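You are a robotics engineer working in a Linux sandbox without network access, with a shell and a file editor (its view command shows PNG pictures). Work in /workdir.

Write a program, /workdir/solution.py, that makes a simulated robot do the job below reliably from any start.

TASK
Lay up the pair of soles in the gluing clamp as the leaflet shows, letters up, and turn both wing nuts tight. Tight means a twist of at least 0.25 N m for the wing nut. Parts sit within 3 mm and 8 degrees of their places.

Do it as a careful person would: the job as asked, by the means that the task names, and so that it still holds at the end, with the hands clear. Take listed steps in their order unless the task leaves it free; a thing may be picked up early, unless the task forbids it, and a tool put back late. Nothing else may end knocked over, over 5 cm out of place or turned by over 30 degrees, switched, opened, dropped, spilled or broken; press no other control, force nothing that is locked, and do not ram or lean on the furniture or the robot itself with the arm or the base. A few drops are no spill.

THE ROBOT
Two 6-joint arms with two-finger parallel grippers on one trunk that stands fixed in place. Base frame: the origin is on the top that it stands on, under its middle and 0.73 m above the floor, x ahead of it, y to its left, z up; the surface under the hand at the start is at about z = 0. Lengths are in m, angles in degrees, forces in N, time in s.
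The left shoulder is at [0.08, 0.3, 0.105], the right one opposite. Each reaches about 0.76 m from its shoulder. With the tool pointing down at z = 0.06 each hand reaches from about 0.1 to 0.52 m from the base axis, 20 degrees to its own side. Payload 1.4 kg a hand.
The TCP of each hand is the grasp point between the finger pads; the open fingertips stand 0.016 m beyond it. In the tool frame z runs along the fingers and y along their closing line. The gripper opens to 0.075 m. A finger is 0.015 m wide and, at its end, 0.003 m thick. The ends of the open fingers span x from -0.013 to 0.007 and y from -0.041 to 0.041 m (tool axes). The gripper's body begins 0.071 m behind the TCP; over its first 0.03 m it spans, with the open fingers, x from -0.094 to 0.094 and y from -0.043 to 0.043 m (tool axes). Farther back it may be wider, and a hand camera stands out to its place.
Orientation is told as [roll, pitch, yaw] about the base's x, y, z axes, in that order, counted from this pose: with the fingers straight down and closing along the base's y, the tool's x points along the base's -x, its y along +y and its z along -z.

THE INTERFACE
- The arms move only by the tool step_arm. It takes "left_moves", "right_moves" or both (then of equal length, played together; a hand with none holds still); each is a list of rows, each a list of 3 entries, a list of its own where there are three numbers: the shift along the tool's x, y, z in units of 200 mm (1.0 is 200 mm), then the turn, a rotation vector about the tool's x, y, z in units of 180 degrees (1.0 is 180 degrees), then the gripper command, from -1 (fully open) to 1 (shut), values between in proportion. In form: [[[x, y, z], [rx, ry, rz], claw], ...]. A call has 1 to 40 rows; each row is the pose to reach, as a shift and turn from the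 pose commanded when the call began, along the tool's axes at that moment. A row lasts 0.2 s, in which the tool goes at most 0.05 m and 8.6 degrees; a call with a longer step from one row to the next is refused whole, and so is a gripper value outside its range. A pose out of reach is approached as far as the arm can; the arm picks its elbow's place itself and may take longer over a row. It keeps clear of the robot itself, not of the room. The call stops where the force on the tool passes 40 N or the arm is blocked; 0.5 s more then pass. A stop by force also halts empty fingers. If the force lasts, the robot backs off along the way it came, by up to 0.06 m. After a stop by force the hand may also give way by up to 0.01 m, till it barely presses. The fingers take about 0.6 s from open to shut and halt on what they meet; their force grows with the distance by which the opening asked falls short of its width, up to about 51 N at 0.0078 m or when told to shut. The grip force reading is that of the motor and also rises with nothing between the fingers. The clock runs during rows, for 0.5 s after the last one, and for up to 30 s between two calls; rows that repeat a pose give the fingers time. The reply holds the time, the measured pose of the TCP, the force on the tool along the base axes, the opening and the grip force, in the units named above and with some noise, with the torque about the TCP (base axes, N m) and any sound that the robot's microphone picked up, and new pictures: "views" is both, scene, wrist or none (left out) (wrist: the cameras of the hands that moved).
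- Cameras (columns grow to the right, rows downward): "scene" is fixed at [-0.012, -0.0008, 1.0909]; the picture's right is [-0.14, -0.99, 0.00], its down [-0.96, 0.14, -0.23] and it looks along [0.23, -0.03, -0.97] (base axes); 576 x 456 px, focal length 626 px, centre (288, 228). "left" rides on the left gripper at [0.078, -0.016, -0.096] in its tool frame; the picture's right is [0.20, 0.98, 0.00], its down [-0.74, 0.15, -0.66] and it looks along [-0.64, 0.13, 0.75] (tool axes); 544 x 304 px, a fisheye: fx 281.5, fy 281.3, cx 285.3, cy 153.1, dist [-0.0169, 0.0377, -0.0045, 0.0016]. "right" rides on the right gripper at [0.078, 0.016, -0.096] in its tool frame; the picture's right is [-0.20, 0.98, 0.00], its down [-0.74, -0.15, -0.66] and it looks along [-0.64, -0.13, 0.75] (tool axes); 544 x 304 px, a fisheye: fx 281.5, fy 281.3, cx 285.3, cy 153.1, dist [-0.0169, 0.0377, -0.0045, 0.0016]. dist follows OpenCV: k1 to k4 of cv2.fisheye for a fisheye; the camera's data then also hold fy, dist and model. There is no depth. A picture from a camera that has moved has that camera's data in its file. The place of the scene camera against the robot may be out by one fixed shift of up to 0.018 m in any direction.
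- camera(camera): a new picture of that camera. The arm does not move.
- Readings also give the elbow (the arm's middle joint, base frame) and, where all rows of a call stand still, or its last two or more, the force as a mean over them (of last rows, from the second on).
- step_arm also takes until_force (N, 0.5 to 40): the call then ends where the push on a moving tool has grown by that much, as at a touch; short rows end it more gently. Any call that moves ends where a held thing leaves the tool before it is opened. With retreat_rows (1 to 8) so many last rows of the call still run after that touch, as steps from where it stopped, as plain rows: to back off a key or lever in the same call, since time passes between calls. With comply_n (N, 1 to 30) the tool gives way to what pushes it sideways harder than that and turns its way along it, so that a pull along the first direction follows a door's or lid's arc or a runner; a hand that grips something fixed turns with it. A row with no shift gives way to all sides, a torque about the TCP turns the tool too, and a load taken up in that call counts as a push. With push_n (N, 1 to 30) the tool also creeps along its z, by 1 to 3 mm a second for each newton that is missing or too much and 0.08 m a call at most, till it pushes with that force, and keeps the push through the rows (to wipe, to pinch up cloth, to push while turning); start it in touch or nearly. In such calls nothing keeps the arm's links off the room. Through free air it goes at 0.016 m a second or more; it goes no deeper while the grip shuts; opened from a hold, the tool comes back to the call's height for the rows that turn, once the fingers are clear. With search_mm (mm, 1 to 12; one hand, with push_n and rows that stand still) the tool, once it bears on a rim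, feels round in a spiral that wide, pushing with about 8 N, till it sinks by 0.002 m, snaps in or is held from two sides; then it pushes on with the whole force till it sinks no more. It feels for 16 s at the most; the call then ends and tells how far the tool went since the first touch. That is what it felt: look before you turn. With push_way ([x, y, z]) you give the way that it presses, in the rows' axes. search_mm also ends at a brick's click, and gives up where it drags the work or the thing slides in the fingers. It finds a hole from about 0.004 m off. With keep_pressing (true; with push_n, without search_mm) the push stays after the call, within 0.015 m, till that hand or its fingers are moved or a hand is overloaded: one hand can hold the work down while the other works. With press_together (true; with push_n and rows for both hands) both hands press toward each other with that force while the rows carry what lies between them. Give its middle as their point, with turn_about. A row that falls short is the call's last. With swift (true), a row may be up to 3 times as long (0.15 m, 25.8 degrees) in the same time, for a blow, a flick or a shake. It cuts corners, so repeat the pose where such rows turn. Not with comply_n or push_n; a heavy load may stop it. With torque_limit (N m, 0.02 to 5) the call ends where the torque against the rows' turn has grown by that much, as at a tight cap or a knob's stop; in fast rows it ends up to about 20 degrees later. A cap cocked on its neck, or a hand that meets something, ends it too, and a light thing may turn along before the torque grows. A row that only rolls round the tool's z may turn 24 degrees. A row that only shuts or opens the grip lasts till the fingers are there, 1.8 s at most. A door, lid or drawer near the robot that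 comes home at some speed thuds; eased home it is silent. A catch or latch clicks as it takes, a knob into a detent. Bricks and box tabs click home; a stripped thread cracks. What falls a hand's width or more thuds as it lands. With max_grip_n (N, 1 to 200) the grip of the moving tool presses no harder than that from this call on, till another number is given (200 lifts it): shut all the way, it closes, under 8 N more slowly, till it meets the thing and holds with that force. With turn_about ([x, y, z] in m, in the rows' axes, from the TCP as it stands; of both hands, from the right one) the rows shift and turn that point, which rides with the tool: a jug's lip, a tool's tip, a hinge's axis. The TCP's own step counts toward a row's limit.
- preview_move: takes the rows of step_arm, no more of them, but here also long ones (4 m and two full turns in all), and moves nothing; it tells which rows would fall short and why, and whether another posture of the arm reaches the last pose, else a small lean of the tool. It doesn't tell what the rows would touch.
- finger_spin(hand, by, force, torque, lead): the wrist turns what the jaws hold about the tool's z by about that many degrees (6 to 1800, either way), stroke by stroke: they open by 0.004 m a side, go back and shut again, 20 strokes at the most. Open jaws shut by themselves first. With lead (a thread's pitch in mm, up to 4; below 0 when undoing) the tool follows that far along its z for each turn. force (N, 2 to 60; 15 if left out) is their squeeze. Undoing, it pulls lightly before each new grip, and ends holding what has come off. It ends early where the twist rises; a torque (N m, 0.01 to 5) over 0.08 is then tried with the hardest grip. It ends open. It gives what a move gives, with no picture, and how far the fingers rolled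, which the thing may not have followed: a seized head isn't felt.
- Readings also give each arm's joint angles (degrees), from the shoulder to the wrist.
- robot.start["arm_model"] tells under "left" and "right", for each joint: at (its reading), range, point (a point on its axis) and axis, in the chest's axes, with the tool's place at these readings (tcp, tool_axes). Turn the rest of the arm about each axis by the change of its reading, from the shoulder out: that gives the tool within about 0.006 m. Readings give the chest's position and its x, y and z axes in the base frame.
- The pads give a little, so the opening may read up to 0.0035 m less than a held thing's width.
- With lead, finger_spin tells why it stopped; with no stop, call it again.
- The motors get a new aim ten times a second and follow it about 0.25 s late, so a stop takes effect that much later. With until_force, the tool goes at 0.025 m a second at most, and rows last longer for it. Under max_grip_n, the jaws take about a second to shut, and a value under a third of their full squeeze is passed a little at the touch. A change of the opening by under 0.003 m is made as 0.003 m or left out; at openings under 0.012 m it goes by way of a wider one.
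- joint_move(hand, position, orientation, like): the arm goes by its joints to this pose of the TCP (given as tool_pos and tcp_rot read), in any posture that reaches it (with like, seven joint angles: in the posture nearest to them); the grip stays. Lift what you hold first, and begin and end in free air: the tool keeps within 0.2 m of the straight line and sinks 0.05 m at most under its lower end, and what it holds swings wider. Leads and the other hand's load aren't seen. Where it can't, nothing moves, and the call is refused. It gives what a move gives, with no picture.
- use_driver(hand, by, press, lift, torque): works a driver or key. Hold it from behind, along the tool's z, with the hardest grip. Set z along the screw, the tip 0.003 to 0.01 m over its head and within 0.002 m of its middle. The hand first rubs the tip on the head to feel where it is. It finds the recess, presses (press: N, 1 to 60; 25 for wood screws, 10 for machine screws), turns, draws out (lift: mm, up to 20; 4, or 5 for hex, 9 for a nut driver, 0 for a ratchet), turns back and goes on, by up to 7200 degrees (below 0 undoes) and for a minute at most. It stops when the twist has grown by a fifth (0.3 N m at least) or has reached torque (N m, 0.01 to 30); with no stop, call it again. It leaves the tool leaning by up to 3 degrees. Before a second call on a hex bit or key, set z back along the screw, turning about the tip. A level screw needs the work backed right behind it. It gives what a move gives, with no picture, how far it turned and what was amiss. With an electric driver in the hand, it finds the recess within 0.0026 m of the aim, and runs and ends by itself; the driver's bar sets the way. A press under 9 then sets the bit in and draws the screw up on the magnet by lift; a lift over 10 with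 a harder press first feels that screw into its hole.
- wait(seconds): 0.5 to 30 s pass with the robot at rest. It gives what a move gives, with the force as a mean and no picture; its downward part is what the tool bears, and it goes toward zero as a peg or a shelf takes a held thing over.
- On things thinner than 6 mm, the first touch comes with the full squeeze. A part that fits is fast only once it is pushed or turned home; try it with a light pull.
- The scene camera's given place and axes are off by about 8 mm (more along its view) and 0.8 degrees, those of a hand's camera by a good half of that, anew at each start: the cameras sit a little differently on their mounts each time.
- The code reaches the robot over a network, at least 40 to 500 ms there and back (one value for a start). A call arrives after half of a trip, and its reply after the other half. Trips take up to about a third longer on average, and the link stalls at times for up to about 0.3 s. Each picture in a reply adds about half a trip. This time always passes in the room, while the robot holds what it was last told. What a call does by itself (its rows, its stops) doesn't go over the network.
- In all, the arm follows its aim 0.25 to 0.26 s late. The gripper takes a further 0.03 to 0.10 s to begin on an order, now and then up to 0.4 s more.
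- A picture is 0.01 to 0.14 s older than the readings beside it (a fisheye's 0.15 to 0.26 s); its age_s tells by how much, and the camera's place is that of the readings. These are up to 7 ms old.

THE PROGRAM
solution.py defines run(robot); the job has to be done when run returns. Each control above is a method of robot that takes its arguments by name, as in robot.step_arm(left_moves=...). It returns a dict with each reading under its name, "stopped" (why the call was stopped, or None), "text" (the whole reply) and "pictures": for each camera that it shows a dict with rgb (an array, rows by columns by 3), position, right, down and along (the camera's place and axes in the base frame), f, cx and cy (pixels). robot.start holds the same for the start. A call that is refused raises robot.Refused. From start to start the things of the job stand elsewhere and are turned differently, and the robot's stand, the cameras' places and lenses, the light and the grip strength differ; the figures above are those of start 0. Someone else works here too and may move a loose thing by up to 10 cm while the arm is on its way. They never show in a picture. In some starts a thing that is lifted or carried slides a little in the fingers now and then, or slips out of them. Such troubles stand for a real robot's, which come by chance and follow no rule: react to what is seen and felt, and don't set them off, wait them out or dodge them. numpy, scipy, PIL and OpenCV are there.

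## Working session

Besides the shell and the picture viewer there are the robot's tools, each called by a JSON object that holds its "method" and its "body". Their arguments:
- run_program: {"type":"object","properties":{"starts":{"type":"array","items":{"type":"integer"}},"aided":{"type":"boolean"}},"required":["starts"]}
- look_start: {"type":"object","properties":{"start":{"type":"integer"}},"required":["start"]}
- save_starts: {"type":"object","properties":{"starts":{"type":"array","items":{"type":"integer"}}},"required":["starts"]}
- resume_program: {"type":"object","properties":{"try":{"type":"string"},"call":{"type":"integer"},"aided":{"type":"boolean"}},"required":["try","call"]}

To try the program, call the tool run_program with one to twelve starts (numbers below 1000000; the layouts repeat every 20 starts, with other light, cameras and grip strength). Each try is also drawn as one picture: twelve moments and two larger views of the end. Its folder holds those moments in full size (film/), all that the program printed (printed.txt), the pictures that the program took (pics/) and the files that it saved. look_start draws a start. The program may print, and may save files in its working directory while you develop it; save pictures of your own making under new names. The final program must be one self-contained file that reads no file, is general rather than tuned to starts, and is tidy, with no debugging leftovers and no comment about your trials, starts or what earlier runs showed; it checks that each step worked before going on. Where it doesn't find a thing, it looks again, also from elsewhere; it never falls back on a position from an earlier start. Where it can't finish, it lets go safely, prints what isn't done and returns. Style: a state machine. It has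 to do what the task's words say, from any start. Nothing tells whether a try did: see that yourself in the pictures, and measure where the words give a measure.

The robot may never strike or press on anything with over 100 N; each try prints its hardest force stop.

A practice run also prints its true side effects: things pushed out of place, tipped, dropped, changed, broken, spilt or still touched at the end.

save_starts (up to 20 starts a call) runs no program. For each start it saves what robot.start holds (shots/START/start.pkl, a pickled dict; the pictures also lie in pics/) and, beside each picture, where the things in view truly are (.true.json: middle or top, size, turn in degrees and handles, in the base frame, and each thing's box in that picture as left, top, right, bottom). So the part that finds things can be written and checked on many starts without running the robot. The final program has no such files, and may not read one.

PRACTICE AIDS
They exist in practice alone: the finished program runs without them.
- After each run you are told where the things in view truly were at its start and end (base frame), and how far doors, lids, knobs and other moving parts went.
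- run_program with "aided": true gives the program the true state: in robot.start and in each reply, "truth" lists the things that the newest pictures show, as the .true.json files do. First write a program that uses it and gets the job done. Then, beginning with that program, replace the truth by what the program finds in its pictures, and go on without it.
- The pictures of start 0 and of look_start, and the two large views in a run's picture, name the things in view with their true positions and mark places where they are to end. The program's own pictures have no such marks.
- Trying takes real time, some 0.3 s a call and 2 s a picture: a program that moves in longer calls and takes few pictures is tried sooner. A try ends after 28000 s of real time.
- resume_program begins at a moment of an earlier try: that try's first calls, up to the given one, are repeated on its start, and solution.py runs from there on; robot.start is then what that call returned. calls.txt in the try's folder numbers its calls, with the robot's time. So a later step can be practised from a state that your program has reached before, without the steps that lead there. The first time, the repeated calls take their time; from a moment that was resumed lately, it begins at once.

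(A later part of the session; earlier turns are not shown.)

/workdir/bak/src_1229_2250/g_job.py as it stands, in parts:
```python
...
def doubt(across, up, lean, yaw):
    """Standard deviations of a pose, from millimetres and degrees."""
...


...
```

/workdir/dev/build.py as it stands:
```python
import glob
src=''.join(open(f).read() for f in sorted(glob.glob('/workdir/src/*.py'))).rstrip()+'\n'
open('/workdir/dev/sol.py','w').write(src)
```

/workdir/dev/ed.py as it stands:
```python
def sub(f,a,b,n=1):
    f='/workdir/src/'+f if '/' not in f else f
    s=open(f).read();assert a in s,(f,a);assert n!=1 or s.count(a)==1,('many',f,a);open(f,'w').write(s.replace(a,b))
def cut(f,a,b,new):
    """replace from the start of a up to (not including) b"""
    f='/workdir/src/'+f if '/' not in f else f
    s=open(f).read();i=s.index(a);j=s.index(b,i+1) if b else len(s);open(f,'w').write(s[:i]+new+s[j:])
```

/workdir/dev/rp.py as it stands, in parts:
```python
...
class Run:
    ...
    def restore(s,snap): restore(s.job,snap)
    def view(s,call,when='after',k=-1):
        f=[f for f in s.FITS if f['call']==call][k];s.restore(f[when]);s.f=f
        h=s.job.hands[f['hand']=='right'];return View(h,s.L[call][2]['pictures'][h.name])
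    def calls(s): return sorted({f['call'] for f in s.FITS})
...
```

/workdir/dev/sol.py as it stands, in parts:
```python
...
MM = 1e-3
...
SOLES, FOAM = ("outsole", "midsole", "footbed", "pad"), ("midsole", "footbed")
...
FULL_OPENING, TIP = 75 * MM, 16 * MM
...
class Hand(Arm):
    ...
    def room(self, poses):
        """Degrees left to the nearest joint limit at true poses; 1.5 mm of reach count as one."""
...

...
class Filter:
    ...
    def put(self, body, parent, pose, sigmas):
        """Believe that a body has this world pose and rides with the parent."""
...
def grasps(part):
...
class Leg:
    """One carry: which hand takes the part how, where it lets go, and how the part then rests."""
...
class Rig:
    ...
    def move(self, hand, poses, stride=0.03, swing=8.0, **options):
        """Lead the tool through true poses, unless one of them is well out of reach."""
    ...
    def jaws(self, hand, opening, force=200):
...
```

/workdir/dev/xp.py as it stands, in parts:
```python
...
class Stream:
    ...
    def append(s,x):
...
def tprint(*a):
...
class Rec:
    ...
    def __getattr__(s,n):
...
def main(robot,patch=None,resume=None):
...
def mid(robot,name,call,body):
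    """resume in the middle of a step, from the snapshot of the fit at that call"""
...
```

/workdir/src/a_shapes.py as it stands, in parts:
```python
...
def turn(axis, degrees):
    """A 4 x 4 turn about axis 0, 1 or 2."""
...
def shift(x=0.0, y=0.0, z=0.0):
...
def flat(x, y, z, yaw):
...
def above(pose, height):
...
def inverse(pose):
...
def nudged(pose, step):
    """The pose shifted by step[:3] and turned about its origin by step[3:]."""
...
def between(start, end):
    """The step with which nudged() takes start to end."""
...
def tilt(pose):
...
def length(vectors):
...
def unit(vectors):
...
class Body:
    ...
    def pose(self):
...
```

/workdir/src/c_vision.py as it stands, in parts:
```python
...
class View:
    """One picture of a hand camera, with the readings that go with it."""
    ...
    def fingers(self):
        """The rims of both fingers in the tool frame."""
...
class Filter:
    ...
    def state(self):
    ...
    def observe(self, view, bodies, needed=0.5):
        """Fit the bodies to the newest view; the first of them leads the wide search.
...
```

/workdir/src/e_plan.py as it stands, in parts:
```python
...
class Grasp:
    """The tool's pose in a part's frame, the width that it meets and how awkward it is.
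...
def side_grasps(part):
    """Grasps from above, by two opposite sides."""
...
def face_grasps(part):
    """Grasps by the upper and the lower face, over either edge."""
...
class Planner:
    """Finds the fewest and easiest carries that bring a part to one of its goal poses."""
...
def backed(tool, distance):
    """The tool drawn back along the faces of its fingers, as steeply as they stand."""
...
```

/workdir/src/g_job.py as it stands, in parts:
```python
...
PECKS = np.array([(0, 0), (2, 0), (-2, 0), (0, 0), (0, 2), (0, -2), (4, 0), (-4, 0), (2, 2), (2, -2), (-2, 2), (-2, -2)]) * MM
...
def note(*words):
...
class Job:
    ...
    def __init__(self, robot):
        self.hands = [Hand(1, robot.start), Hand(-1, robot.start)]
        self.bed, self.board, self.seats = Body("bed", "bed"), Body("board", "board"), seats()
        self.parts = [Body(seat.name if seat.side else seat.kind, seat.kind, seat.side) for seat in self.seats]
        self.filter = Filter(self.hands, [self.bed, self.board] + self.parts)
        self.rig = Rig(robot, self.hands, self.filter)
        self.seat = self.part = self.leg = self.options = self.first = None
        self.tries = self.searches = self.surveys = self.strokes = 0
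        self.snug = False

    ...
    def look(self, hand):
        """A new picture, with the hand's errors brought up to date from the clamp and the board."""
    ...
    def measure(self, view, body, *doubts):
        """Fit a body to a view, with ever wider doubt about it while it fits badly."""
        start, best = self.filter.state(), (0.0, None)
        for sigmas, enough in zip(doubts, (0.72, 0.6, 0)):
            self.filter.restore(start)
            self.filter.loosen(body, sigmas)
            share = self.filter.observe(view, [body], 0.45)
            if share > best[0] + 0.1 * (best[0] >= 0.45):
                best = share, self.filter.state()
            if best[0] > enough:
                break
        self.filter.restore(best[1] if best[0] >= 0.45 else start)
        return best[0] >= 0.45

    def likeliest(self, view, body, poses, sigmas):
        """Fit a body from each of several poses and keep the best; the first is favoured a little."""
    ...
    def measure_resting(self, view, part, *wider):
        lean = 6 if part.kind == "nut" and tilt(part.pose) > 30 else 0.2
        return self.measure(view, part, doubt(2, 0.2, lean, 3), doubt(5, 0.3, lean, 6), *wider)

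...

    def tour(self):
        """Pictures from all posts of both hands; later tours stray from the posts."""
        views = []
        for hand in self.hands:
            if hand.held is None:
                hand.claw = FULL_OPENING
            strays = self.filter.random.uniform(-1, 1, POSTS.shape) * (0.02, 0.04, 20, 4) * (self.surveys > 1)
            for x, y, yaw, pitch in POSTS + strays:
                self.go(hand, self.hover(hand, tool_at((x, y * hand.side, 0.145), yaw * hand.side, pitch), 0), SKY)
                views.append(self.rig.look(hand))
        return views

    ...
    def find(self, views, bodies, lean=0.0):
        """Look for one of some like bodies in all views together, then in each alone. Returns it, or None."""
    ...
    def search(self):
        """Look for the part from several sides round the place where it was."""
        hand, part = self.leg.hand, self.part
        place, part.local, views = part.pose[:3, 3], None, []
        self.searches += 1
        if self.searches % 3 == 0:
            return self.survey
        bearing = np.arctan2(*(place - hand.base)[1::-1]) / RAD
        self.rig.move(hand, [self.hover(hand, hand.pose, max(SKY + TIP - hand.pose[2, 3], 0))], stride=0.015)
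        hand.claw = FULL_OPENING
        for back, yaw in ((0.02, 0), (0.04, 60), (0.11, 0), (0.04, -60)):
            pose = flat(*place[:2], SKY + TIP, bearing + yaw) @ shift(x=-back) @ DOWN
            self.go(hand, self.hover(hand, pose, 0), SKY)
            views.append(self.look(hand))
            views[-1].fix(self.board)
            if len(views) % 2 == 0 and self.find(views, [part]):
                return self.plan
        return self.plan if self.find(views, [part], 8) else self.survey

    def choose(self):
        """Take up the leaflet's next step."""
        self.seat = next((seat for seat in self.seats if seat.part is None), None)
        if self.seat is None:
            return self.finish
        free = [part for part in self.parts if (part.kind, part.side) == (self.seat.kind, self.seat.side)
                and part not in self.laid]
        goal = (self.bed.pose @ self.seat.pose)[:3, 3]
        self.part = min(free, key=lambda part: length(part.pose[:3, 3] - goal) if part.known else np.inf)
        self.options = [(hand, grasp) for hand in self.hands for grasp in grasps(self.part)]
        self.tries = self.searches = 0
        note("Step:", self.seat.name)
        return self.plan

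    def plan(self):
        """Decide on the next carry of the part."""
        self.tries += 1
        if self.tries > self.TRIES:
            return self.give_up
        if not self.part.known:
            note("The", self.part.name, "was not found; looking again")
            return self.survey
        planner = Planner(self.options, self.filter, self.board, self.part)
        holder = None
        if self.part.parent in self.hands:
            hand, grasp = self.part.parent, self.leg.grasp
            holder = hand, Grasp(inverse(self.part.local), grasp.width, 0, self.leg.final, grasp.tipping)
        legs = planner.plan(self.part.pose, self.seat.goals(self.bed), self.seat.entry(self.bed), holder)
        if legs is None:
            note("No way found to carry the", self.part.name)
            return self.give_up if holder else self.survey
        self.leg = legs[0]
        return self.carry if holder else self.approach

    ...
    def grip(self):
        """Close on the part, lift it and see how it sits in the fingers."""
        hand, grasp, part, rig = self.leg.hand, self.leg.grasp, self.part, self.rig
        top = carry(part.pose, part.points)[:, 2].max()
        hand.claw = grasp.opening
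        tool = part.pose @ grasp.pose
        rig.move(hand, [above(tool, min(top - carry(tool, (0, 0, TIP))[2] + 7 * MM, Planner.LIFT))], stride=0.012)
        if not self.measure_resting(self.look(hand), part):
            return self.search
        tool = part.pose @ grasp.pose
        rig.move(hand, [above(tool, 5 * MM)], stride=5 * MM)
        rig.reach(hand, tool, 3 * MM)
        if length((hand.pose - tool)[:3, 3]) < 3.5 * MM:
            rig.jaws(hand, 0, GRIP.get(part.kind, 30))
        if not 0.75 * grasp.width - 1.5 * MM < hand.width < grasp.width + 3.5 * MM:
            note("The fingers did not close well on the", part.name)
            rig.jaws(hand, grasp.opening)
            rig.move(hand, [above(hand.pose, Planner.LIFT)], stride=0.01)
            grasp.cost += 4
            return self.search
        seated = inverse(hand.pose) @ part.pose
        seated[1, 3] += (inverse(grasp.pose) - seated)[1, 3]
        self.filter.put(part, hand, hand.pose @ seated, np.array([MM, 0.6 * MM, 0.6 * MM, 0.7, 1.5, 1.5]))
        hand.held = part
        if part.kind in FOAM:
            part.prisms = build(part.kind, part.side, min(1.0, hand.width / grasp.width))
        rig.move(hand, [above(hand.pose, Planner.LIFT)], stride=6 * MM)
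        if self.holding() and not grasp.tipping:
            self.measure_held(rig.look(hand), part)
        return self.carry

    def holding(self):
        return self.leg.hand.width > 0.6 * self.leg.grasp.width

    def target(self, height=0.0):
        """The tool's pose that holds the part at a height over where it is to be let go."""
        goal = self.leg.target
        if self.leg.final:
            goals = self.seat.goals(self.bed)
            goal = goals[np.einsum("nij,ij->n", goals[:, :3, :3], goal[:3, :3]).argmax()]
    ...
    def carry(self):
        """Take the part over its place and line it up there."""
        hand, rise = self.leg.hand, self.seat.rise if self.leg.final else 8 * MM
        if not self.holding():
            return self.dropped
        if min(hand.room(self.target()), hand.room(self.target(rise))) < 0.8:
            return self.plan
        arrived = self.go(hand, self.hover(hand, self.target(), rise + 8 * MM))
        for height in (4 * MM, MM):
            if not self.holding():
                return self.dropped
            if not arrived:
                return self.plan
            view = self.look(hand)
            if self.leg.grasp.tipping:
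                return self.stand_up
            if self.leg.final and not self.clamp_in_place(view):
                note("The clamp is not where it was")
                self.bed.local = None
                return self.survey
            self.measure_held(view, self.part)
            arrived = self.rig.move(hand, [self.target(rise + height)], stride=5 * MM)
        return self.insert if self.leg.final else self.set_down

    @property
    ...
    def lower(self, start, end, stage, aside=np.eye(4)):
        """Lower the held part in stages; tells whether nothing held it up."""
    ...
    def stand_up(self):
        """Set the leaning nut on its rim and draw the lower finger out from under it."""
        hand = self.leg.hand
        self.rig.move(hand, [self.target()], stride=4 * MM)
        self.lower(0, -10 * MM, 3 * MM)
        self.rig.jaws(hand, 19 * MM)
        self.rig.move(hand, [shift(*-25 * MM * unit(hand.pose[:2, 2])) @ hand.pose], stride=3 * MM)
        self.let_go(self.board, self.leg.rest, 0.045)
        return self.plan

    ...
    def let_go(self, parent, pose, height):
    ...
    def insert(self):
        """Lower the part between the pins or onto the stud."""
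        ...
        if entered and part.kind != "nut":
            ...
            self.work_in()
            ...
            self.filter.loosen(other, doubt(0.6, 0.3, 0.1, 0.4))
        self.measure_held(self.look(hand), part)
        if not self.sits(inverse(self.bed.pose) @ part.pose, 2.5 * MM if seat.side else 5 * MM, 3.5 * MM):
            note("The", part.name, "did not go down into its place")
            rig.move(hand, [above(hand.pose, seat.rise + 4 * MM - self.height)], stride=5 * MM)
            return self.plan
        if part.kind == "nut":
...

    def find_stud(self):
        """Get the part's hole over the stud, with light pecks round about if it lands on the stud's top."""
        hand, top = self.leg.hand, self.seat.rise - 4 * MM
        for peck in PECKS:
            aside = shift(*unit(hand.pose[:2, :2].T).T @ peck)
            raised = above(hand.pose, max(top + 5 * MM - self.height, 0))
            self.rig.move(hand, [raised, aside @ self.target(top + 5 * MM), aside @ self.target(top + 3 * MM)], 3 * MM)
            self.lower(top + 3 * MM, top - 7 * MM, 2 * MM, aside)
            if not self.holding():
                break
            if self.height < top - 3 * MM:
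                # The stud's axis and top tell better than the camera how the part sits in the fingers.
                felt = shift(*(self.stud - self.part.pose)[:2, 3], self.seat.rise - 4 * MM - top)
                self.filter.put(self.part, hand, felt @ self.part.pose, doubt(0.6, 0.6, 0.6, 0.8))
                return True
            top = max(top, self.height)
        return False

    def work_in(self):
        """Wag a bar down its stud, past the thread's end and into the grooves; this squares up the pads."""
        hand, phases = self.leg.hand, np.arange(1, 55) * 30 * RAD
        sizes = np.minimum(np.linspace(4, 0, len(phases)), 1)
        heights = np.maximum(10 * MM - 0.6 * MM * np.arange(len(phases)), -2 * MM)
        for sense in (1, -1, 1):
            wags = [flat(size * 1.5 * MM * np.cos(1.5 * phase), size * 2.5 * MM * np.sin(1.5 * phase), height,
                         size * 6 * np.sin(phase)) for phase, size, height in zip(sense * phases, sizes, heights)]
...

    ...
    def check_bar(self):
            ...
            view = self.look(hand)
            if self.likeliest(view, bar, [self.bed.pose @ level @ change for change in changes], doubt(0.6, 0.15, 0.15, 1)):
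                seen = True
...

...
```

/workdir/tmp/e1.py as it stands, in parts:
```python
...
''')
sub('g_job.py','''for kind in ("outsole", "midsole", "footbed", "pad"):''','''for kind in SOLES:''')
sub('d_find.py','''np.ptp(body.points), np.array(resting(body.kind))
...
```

```bash
cd /workdir; export OMP_NUM_THREADS=1 OPENBLAS_NUM_THREADS=1; cat > tmp/e5.py <<'E'
import sys; sys.path.insert(0,'/workdir/dev')
from ed import *
g='g_job.py'
sub(g,'''        self.options = [(hand, grasp) for hand in self.hands for grasp in grasps(self.part)]
''','''        self.options = list(itertools.product(self.hands, side_grasps(self.part) + face_grasps(self.part)))
''')
sub(g,'''self.tries = self.searches = self.surveys = self.strokes = 0''','''self.tries = self.misses = self.searches = self.surveys = self.strokes = 0''')
sub(g,'''        """Fit a body to a view, with ever wider doubt about it while it fits badly."""''','''        """Fit a body to a view, with ever wider doubt while it fits badly; returns the share that fits, or 0."""''')
sub(g,'''        self.filter.restore(best[1] if best[0] >= 0.45 else start)
        return best[0] >= 0.45

    def likeliest(self, view, body, poses, sigmas):''','''        self.filter.restore(best[1] if best[0] >= 0.45 else start)
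        return best[0] * (best[0] >= 0.45)

    def likeliest(self, view, body, poses, sigmas, needed):''')
sub(g,'''        self.filter.restore(best[1] if best[0] >= 0.45 else start)
        return best[0] >= 0.45

    def measure_resting''','''        self.filter.restore(best[1] if best[0] >= needed else start)
        return best[0] >= needed

    def measure_resting''')
cut(g,'''        lean = 6 if part.kind == "nut"''','''    def tour''','''        lean = min(0.2 + tilt(part.pose) / 15, 6)
        return self.measure(view, part, doubt(2, 0.2, lean, 3), doubt(5, 0.3, lean, 6), *wider)

    def measure_held(self, view, part, may_slide=True):
        """Fit the part in the fingers; a long one that fits badly may have slid or swung far in them."""
        slight = np.array([0.7 * MM, 0.3 * MM, 0.2 * MM, 0.3, 0.7, 0.7])
        loose = np.array([4 * MM, 0.7 * MM, 1.5 * MM, 1.5, 6, 3])
        share = self.measure(view, part, slight, loose)
        if share < 0.6 and part.long and may_slide:
            poses = [part.parent.pose @ turn(1, swing) @ part.local @ shift(x=slide * MM)
                     for swing in (0, -14, 14) for slide in (0, -9, 9, -18, 18, -27, 27, -36, 36)]
            self.likeliest(view, part, poses, loose, max(share + 0.1, 0.55))

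''')
sub(g,'''doubt(0.6, 0.15, 0.15, 1)):''','''doubt(0.6, 0.15, 0.15, 1), 0.45):''')
sub(g,'''            if len(views) % 2 == 0 and self.find(views, [part]):''','''            if self.searches == 1 and len(views) % 2 == 0 and self.find(views, [part]):''')
sub(g,'''        self.tries += 1
        if self.tries > self.TRIES:
            return self.give_up
''','''        self.tries += 1
        held = self.part.parent in self.hands
        if self.tries > self.TRIES + 3 * held:
            return self.give_up
''')
sub(g,'''        if self.part.parent in self.hands:
            hand, grasp = self.part.parent, self.leg.grasp
            holder = hand, Grasp(inverse(self.part.local), grasp.width, 0, self.leg.final, grasp.tipping)
''','''        if held:
            # A part that will not go into its place is put down and taken anew.
            grasp, final = self.leg.grasp, self.leg.final and self.misses < 2 and self.tries <= self.TRIES
            holder = self.leg.hand, Grasp(inverse(self.part.local), grasp.width, 0, final, grasp.tipping)
''')
sub(g,'''        rig.move(hand, [above(tool, min(top - carry(tool, (0, 0, TIP))[2] + 7 * MM, Planner.LIFT))], stride=0.012)''',
'''        rig.move(hand, [backed(tool, min(top - carry(tool, (0, 0, TIP))[2] + 7 * MM, Planner.LIFT))], stride=0.012)''')
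sub(g,'''rig.move(hand, [above(tool, 5 * MM)], stride=5 * MM)''','''rig.move(hand, [backed(tool, 5 * MM)], stride=5 * MM)''')
sub(g,'''        if not 0.75 * grasp.width - 1.5 * MM < hand.width''','''        if not 0.75 * grasp.width - 2.5 * MM < hand.width''')
sub(g,'''            rig.move(hand, [above(hand.pose, Planner.LIFT)], stride=0.01)
            grasp.cost += 4''','''            rig.move(hand, [backed(hand.pose, Planner.LIFT)], stride=0.01)
            grasp.cost += 4''')
sub(g,'''        hand.held = part
        if part.kind in FOAM:''','''        hand.held, self.misses = part, 0
        if part.kind in FOAM and not grasp.tipping:''')
sub(g,'''    def holding(self):
        return self.leg.hand.width > 0.6 * self.leg.grasp.width
''','''    def holding(self):
        return self.leg.hand.width > 0.6 * self.leg.grasp.width - 2 * MM and "left the tool" not in str(self.rig.stopped)

    def slid(self):
        """Whether the part sits so differently in the fingers that the plan may not hold."""
        change = between(inverse(self.leg.grasp.pose), self.part.local)
        return length(change[:3]) > 8 * MM or (self.part.long and length(change[3:]) > 10)
''')
sub(g,'''        if min(hand.room(self.target()), hand.room(self.target(rise))) < 0.8:''','''        if self.slid() or min(hand.room(self.target()), hand.room(self.target(rise))) < 0.8:''')
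sub(g,'''            self.measure_held(view, self.part)
            arrived''','''            self.measure_held(view, self.part)
            if self.slid():
                return self.plan
            arrived''')
cut(g,'''        """Set the leaning nut on its rim''','''        self.let_go(self.board, self.leg.rest, 0.045)''','''        """Set the leaning part on its edge and draw the lower finger out from under it."""
        hand = self.leg.hand
        self.rig.move(hand, [self.target()], stride=4 * MM)
        self.lower(0, -10 * MM, 3 * MM)
        self.rig.jaws(hand, self.leg.grasp.width + 7 * MM)
        self.rig.move(hand, [shift(*-Planner.DRAW * unit(hand.pose[:2, 2])) @ hand.pose], stride=3 * MM)
''')
sub(g,'stand_up','set_right',0)
sub(g,'''        self.measure_held(self.look(hand), part)
        if not self.sits''','''        self.measure_held(self.look(hand), part, may_slide=False)
        if not self.sits''')
sub(g,'''            note("The", part.name, "did not go down into its place")
''','''            note("The", part.name, "did not go down into its place")
            self.misses += 1
''')
E
python3 tmp/e5.py; python3 dev/build.py; cat > dev/tslide.py <<'E'
from rp import *
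import sys,time
for name in sys.argv[1:]:
    r=Run(name);j=r.job;seen=set()
    for f in r.FITS:
        i=f['bodies'][0];b=j.filter.bodies[i]
        if f['before']['bodies'][i][0] in('left','right') and b.long and f['call'] not in seen and (b.kind=='bar' or max(g['q'] for g in r.FITS if g['call']==f['call'] and g['bodies'][0]==i)<.7):
            seen.add(f['call']);r.restore(f['before']);h=b.parent;v=View(h,r.L[f['call']][2]['pictures'][h.name]);l0=b.local.copy()
            loose = np.array([4 * MM, 0.7 * MM, 1.5 * MM, 1.5, 6, 3]);res=[];st=j.filter.state();t=time.time()
            for swing in (0,-14,14):
                for s in (0,-9,9,-18,18,-27,27,-36,36):
                    j.filter.restore(st);j.filter.put(b,h,h.pose@turn(1,swing)@l0@shift(x=s*MM),loose);q=j.filter.observe(v,[b],0);d=between(l0,b.local);res.append((q,d[0]*1e3,d[2]*1e3,d[4]))
            res.sort(reverse=True);far=[x for x in res if abs(x[1])>7 or abs(x[3])>8]
            print(name[-3:],f['call'],b.kind,'z%.0f'%(b.pose[2,3]*1e3),'q%.2f'%f['q'],'best %.2f (%.0f %.0f %.0f)'%res[0],'far %.2f (%.0f %.0f %.0f)'%far[0],'%.1fs'%(time.time()-t))
            if len(seen)>9: break
    del r
E
cd dev; python3 tslide.py 028_start116 028_start101 028_start112 027_start100 027_start102 027_start109
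```

```text
116 271 bar z19 q0.45 best 1.00 (31 0 -0) far 1.00 (31 0 -0) 1.0s
116 274 bar z94 q0.43 best 1.00 (31 1 -0) far 1.00 (31 1 -0) 1.0s
116 276 bar z89 q0.43 best 1.00 (31 1 -0) far 1.00 (31 1 -0) 0.9s
116 326 bar z82 q0.43 best 0.98 (29 5 -2) far 0.98 (29 5 -2) 0.9s
116 329 bar z92 q0.44 best 1.00 (31 1 -0) far 1.00 (31 1 -0) 0.9s
116 331 bar z88 q0.44 best 1.00 (31 1 -0) far 1.00 (31 1 -0) 0.9s
116 379 bar z82 q0.45 best 1.00 (29 5 -2) far 1.00 (29 5 -2) 0.9s
116 382 bar z92 q0.42 best 0.98 (29 5 -2) far 0.98 (29 5 -2) 0.9s
116 384 bar z89 q0.45 best 1.00 (29 5 -2) far 1.00 (29 5 -2) 0.9s
116 433 bar z82 q0.42 best 0.98 (29 5 -2) far 0.98 (29 5 -2) 0.9s
101 251 bar z15 q0.24 best 0.43 (-7 0 3) far 0.43 (-7 0 3) 0.8s
101 253 bar z93 q0.77 best 0.78 (8 0 -4) far 0.78 (8 0 -4) 0.9s
101 255 bar z89 q0.77 best 0.79 (-3 1 1) far 0.71 (8 -0 -4) 0.9s
101 272 bar z51 q0.61 best 0.63 (-4 2 8) far 0.58 (-7 1 3) 0.9s
101 285 bar z19 q0.55 best 0.57 (0 1 0) far 0.51 (-27 13 5) 0.8s
101 287 bar z90 q0.85 best 0.86 (-1 1 -0) far 0.70 (8 -3 -2) 1.0s
101 289 bar z90 q0.85 best 0.87 (-1 1 -0) far 0.72 (17 -6 -4) 1.0s
101 305 bar z48 q0.82 best 0.80 (-0 -1 -0) far 0.69 (-16 6 3) 0.9s
112 286 bar z18 q0.35 best 0.43 (-18 0 7) far 0.43 (-18 0 7) 0.8s
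112 288 bar z93 q0.59 best 0.70 (-4 2 -0) far 0.68 (-16 1 5) 0.9s
112 290 bar z90 q0.64 best 0.72 (-2 -1 2) far 0.71 (-8 0 4) 1.0s
112 306 bar z49 q0.71 best 0.88 (-8 1 2) far 0.88 (-8 1 2) 1.0s
112 319 bar z19 q0.46 best 0.51 (-0 1 0) far 0.47 (7 -1 -2) 1.0s
112 321 bar z92 q0.70 best 0.76 (-2 3 -1) far 0.68 (8 -1 -3) 1.1s
112 323 bar z90 q0.69 best 0.75 (-0 0 0) far 0.73 (-2 3 9) 1.1s
112 335 bar z49 q0.70 best 0.81 (-6 2 1) far 0.67 (-14 5 2) 1.1s
100 246 bar z19 q0.49 best 0.51 (-0 0 -0) far 0.41 (-13 2 5) 1.0s
100 248 bar z92 q0.86 best 0.86 (-0 0 0) far 0.77 (2 -1 10) 1.1s
100 250 bar z89 q0.81 best 0.81 (-0 0 -0) far 0.76 (3 -1 11) 1.0s
100 260 bar z50 q0.88 best 0.88 (1 -1 1) far 0.85 (-8 2 4) 0.9s
100 274 bar z18 q0.50 best 0.53 (-17 0 7) far 0.53 (-17 0 7) 0.9s
100 276 bar z92 q0.80 best 0.81 (0 1 -1) far 0.81 (8 0 -4) 1.0s
100 278 bar z90 q0.79 best 0.81 (-1 0 -0) far 0.75 (-14 3 4) 1.0s
100 291 bar z76 q0.04 best 0.67 (-2 -3 22) far 0.67 (-2 -3 22) 1.0s
100 294 bar z89 q0.09 best 0.79 (-2 -3 21) far 0.79 (-2 -3 21) 1.0s
100 296 bar z88 q0.09 best 0.70 (-1 -3 21) far 0.70 (-1 -3 21) 1.0s
102 283 bar z17 q0.34 best 0.37 (-15 -0 6) far 0.37 (-15 -0 6) 0.9s
102 285 bar z93 q0.76 best 0.75 (-1 0 0) far 0.70 (9 0 -4) 1.0s
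102 287 bar z88 q0.77 best 0.77 (-0 -0 0) far 0.72 (-8 0 3) 0.9s
102 303 bar z51 q0.74 best 0.81 (-8 0 4) far 0.81 (-8 0 4) 1.0s
102 316 bar z35 q0.67 best 0.66 (0 1 -0) far 0.57 (10 -3 -3) 1.0s
102 318 bar z107 q0.92 best 0.92 (1 -1 0) far 0.71 (-11 6 2) 1.0s
102 320 bar z104 q0.85 best 0.85 (-0 0 -0) far 0.68 (-3 4 8) 1.0s
102 335 bar z76 q0.05 best 0.20 (17 -6 0) far 0.20 (17 -6 0) 1.0s
102 338 bar z108 q0.00 best 0.92 (-2 -0 25) far 0.92 (-2 -0 25) 1.0s
102 340 bar z106 q0.00 best 0.75 (-11 9 23) far 0.75 (-11 9 23) 1.0s
109 57 outsole z2 q0.59 best 0.71 (25 2 -16) far 0.71 (25 2 -16) 0.7s
109 83 outsole z3 q0.66 best 0.66 (-1 0 -1) far 0.53 (32 3 -20) 0.8s
109 171 footbed z47 q0.66 best 0.67 (3 -3 0) far 0.56 (24 -12 -4) 0.9s
109 283 bar z19 q0.65 best 0.72 (-4 4 -1) far 0.58 (-12 7 2) 0.9s
109 285 bar z90 q0.93 best 1.00 (-3 4 -0) far 0.71 (16 -6 -4) 1.0s
109 287 bar z88 q0.93 best 1.00 (-3 4 -1) far 0.73 (14 -3 -5) 1.0s
109 301 bar z77 q0.07 best 0.45 (-3 3 21) far 0.45 (-3 3 21) 1.0s
109 304 bar z84 q0.07 best 0.42 (-3 3 21) far 0.42 (-3 3 21) 1.0s
109 306 bar z83 q0.07 best 0.59 (-3 3 21) far 0.59 (-3 3 21) 1.0s
109 319 bar z46 q0.72 best 0.82 (-2 -1 -0) far 0.60 (-11 2 0) 0.9s
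```

```bash
cd /workdir; export OMP_NUM_THREADS=1 OPENBLAS_NUM_THREADS=1; cat > tmp/e6.py <<'E'
import sys; sys.path.insert(0,'/workdir/dev')
from ed import *
g='g_job.py'
sub(g,'max(share + 0.1, 0.55)','max(share + 0.2, 0.6)')
cut(g,'''    def find_stud(self):''','''    def work_in''','''    def find_stud(self):
        """Get the part's hole over the stud, with light pecks round about if it lands on the stud's top."""
        hand, expected = self.leg.hand, self.seat.rise - 4 * MM
        top, deepest = expected, (np.inf, None)
        for peck in PECKS:
            # A peck that went much deeper than a later one was in the hole after all.
            aside = shift(*unit(hand.pose[:2, :2].T).T @ peck)
            if deepest[0] < top - 3 * MM:
                aside, deepest = deepest[1], (np.inf, None)
            raised = above(hand.pose, max(top + 5 * MM - self.height, 0))
            self.rig.move(hand, [raised, aside @ self.target(top + 5 * MM), aside @ self.target(top + 3 * MM)], 3 * MM)
            self.lower(top + 3 * MM, top - 7 * MM, 2 * MM, aside)
            if not self.holding():
                break
            if self.height < top - 3 * MM:
                # The stud's axis and top tell better than the camera how the part sits in the fingers.
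                felt = shift(*(self.stud - self.part.pose)[:2, 3], expected - top)
                self.filter.put(self.part, hand, felt @ self.part.pose, doubt(0.6, 0.6, 0.6, 0.8))
                return True
            top = max(top, self.height)
            if self.height < deepest[0]:
                deepest = self.height, shift(*(hand.pose - self.target())[:2, 3])
        return False

''')
E
python3 tmp/e6.py; python3 dev/build.py
cat > solution.py <<'E'
import os; os.environ['OMP_NUM_THREADS']=os.environ['OPENBLAS_NUM_THREADS']='1'
import sys; sys.path.insert(0,'/workdir/dev')
from xp import *
def body(job,r):
    part=job.parts[0];part.local=flat(.27,-.05,.02,0);part.parent=None;job.filter.put(part,job.board,flat(.29,-.06,.02,0),doubt(3,3,3,3))
    job.choose();job.leg=Leg(job.hands[1],None,None)
    choose=job.choose
    def stop(): return job.finish
    stop.__name__='choose';job.choose=stop
    job.run(job.search)
def run(robot): mid(robot,'028_start104',56,body)
E
sed -n 1,3p runs/028_start104/calls.txt; sed -n 55,59p runs/028_start104/calls.txt
```

```text
1 1.6 s step_arm
2 1.7 s camera
3 4.8 s step_arm
55 123.3 s step_arm
56 123.4 s camera
57 135.1 s step_arm
58 138.0 s step_arm
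59 138.1 s camera
```

{"method": "resume_program", "body": {"try": "028_start104", "call": 56}}

```text
start 104: the program ran to its end; ended at 199 s after 39 calls; force stops 0; side effects: none; picture: runs/029_start104/film.png
truly, at the start (base frame, m): steel clamp bed middle [0.293, -0.116, 0.049], turned -90.0 degrees; black left outsole middle [0.291, 0.058, 0.021], turned -3.0 degrees; white left midsole middle [0.291, -0.292, 0.022], turned 2.0 degrees; pink left footbed middle [0.291, 0.156, 0.021], turned -2.0 degrees; left wooden pressure pad middle [0.452, 0.212, 0.019], turned 90.0 degrees; black right outsole middle [0.291, -0.485, 0.021], turned 3.0 degrees; white right midsole middle [0.291, 0.257, 0.022], turned -2.0 degrees; pink right footbed middle [0.291, -0.387, 0.021], turned 2.0 degrees; right wooden pressure pad middle [0.48, -0.447, 0.019], turned 136.0 degrees; red clamp bar middle [0.48, -0.011, 0.015], turned -90.0 degrees; white nylon washer middle [0.416, -0.294, 0.014], turned -126.0 degrees; red clamp bar middle [0.48, -0.221, 0.015], turned -90.0 degrees; white nylon washer middle [0.419, -0.1, 0.014], turned 26.0 degrees; wing nut middle [0.431, 0.004, 0.022], turned -90.0 degrees; wing nut middle [0.431, -0.236, 0.022], turned -90.0 degrees; teal work board middle [0.343, -0.116, 0.009], turned -90.0 degrees
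truly, at the end (base frame, m): steel clamp bed middle [0.293, -0.116, 0.049], turned -90.0 degrees; black left outsole middle [0.292, -0.064, 0.022], turned 1.0 degrees; white left midsole middle [0.291, -0.292, 0.022], turned 2.0 degrees; pink left footbed middle [0.291, 0.156, 0.021], turned -2.0 degrees; left wooden pressure pad middle [0.452, 0.212, 0.019], turned 90.0 degrees; black right outsole middle [0.291, -0.485, 0.021], turned 3.0 degrees; white right midsole middle [0.291, 0.257, 0.022], turned -2.0 degrees; pink right footbed middle [0.291, -0.387, 0.021], turned 2.0 degrees; right wooden pressure pad middle [0.48, -0.447, 0.019], turned 136.0 degrees; red clamp bar middle [0.48, -0.011, 0.015], turned -90.0 degrees; white nylon washer middle [0.416, -0.294, 0.014], turned -126.0 degrees; red clamp bar middle [0.48, -0.221, 0.015], turned -90.0 degrees; white nylon washer middle [0.419, -0.1, 0.014], turned 26.0 degrees; wing nut middle [0.431, 0.004, 0.022], turned -90.0 degrees; wing nut middle [0.431, -0.236, 0.022], turned -90.0 degrees; teal work board middle [0.343, -0.116, 0.009], turned -90.0 degrees
[95] Not done: right outsole, left midsole, right midsole, left footbed, right footbed, left pad, right pad, toe bar, heel bar, toe washer, heel washer, toe nut, heel nut
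```

```bash
cd /workdir; cat runs/029_start104/trace.txt | grep -v "fit bed" | cut -c1-170
```

```text
[56] ## Step: left outsole
[65]    cand left outsole q0.60 (280.6 -42.4 46.8 | yaw -1.4 tilt 60.6)
[65]    cand left outsole q1.00 (280.0 -42.7 45.7 | yaw -3.4 tilt 60.9)
[65]    cand left outsole q0.59 (279.6 -41.8 45.3 | yaw -3.1 tilt 60.8)
[65]    cand left outsole q0.55 (283.2 -37.0 55.7 | yaw -3.0 tilt 50.5)
[65] search -> plan
[65] leg left final grasp (-26.8 2.9 18.8 | yaw -175.2 tilt 10.0) to (292.5 -73.8 18.3 | yaw -2.4 tilt 0.1)
[68]  fit left outsole q0.84 n32 d1.1mm 2.6deg (279.5 -41.0 45.6 | yaw -3.2 tilt 58.2)
[70]  fit left outsole q0.73 n33 d1.5mm 4.4deg (278.3 -41.8 45.7 | yaw -1.6 tilt 62.3)
[75]  fit left outsole q0.65 n26 d0.1mm 1.6deg (276.8 -40.6 60.9 | yaw -2.0 tilt 61.8)
[75]  fit left outsole q0.77 n22 d3.4mm 4.8deg (279.4 -42.0 59.6 | yaw -5.4 tilt 60.7)
[75] grip width 49.9 inhand (-28.8 3.0 18.8 | yaw -176.1 tilt 15.1)
[77]  fit left outsole q1.00 n33 d3.9mm 0.8deg seat(-3.9 -0.8 49.3 | yaw 0.1 tilt 0.8)
[79]  fit left outsole q1.00 n33 d0.3mm 0.3deg seat(-2.1 -1.5 46.9 | yaw 0.1 tilt 0.4)
[90]  fit left outsole q0.85 n33 d0.4mm 0.9deg seat(-0.3 -0.2 -1.7 | yaw -0.2 tilt 0.9)
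[93]  fit left outsole q1.00 n44 d0.6mm 0.6deg seat(0.2 0.5 -0.1 | yaw 0.5 tilt 0.1)
[93] t=189 wall 57
[93] choose -> finish
[95] ## Not done: right outsole, left midsole, right midsole, left footbed, right footbed, left pad, right pad, toe bar, heel bar, toe washer, heel washer, toe nut, heel 
[95] finish -> None
[95] wall 62s clock 198.8 cpu 10
```

```bash
cd /workdir; cat >> dev/xp.py <<'E'

def drops(prob,kinds=None,near=.15,again=0.):
    """practice only: let parts fall during a carry, to have fallen parts to recover"""
    def patch(job,r):
        rng=np.random.default_rng(int(r.start['pictures']['left']['rgb'].sum()));done=set();real=Rec.__getattr__(r,'step_arm')
        def step_arm(**k):
            hand=job.leg.hand;key=hand.name+'_moves'
            if job.now=='carry' and hand.held is not None and key in k and len(k[key])>=7 and job.seat not in done and (kinds is None or job.part.kind in kinds):
                rows=k[key];P=np.array([(hand.pose@nudged(np.eye(4),np.r_[np.array(x[0])*.2,np.array(x[1])*180])@job.part.local)[:3,3] for x in rows])
                ok=[i for i in range(2,len(rows)-1) if length((P[i-1]-job.bed.pose[:3,3])[:2])<near]
                if ok:
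                    if rng.random()>=again: done.add(job.seat)
                    if rng.random()<prob:
                        i=int(rng.choice(ok));w=min(1,max(-1,1-2*(hand.width+.012)/.075))
                        rows=[[a,b,w if n>=i else c] for n,(a,b,c) in enumerate(rows[:i+2])]
                        real(**{**k,key:rows});o=real(**{key:[[[0,0,0],[0,0,0],1]]*2})
                        tprint('DROP',job.part.name,'at bed',np.round(carry(inverse(job.bed.pose),P[i-1])*1e3))
                        o=dict(o);o['stopped']='the held thing left the tool';return o
            return real(**k)
        r.step_arm=step_arm
    return patch
E
cat > solution.py <<'E'
import os; os.environ['OMP_NUM_THREADS']=os.environ['OPENBLAS_NUM_THREADS']='1'
import sys; sys.path.insert(0,'/workdir/dev')
from xp import *
def run(robot): main(robot,drops(.6))
E
```

```text
(no output)
```

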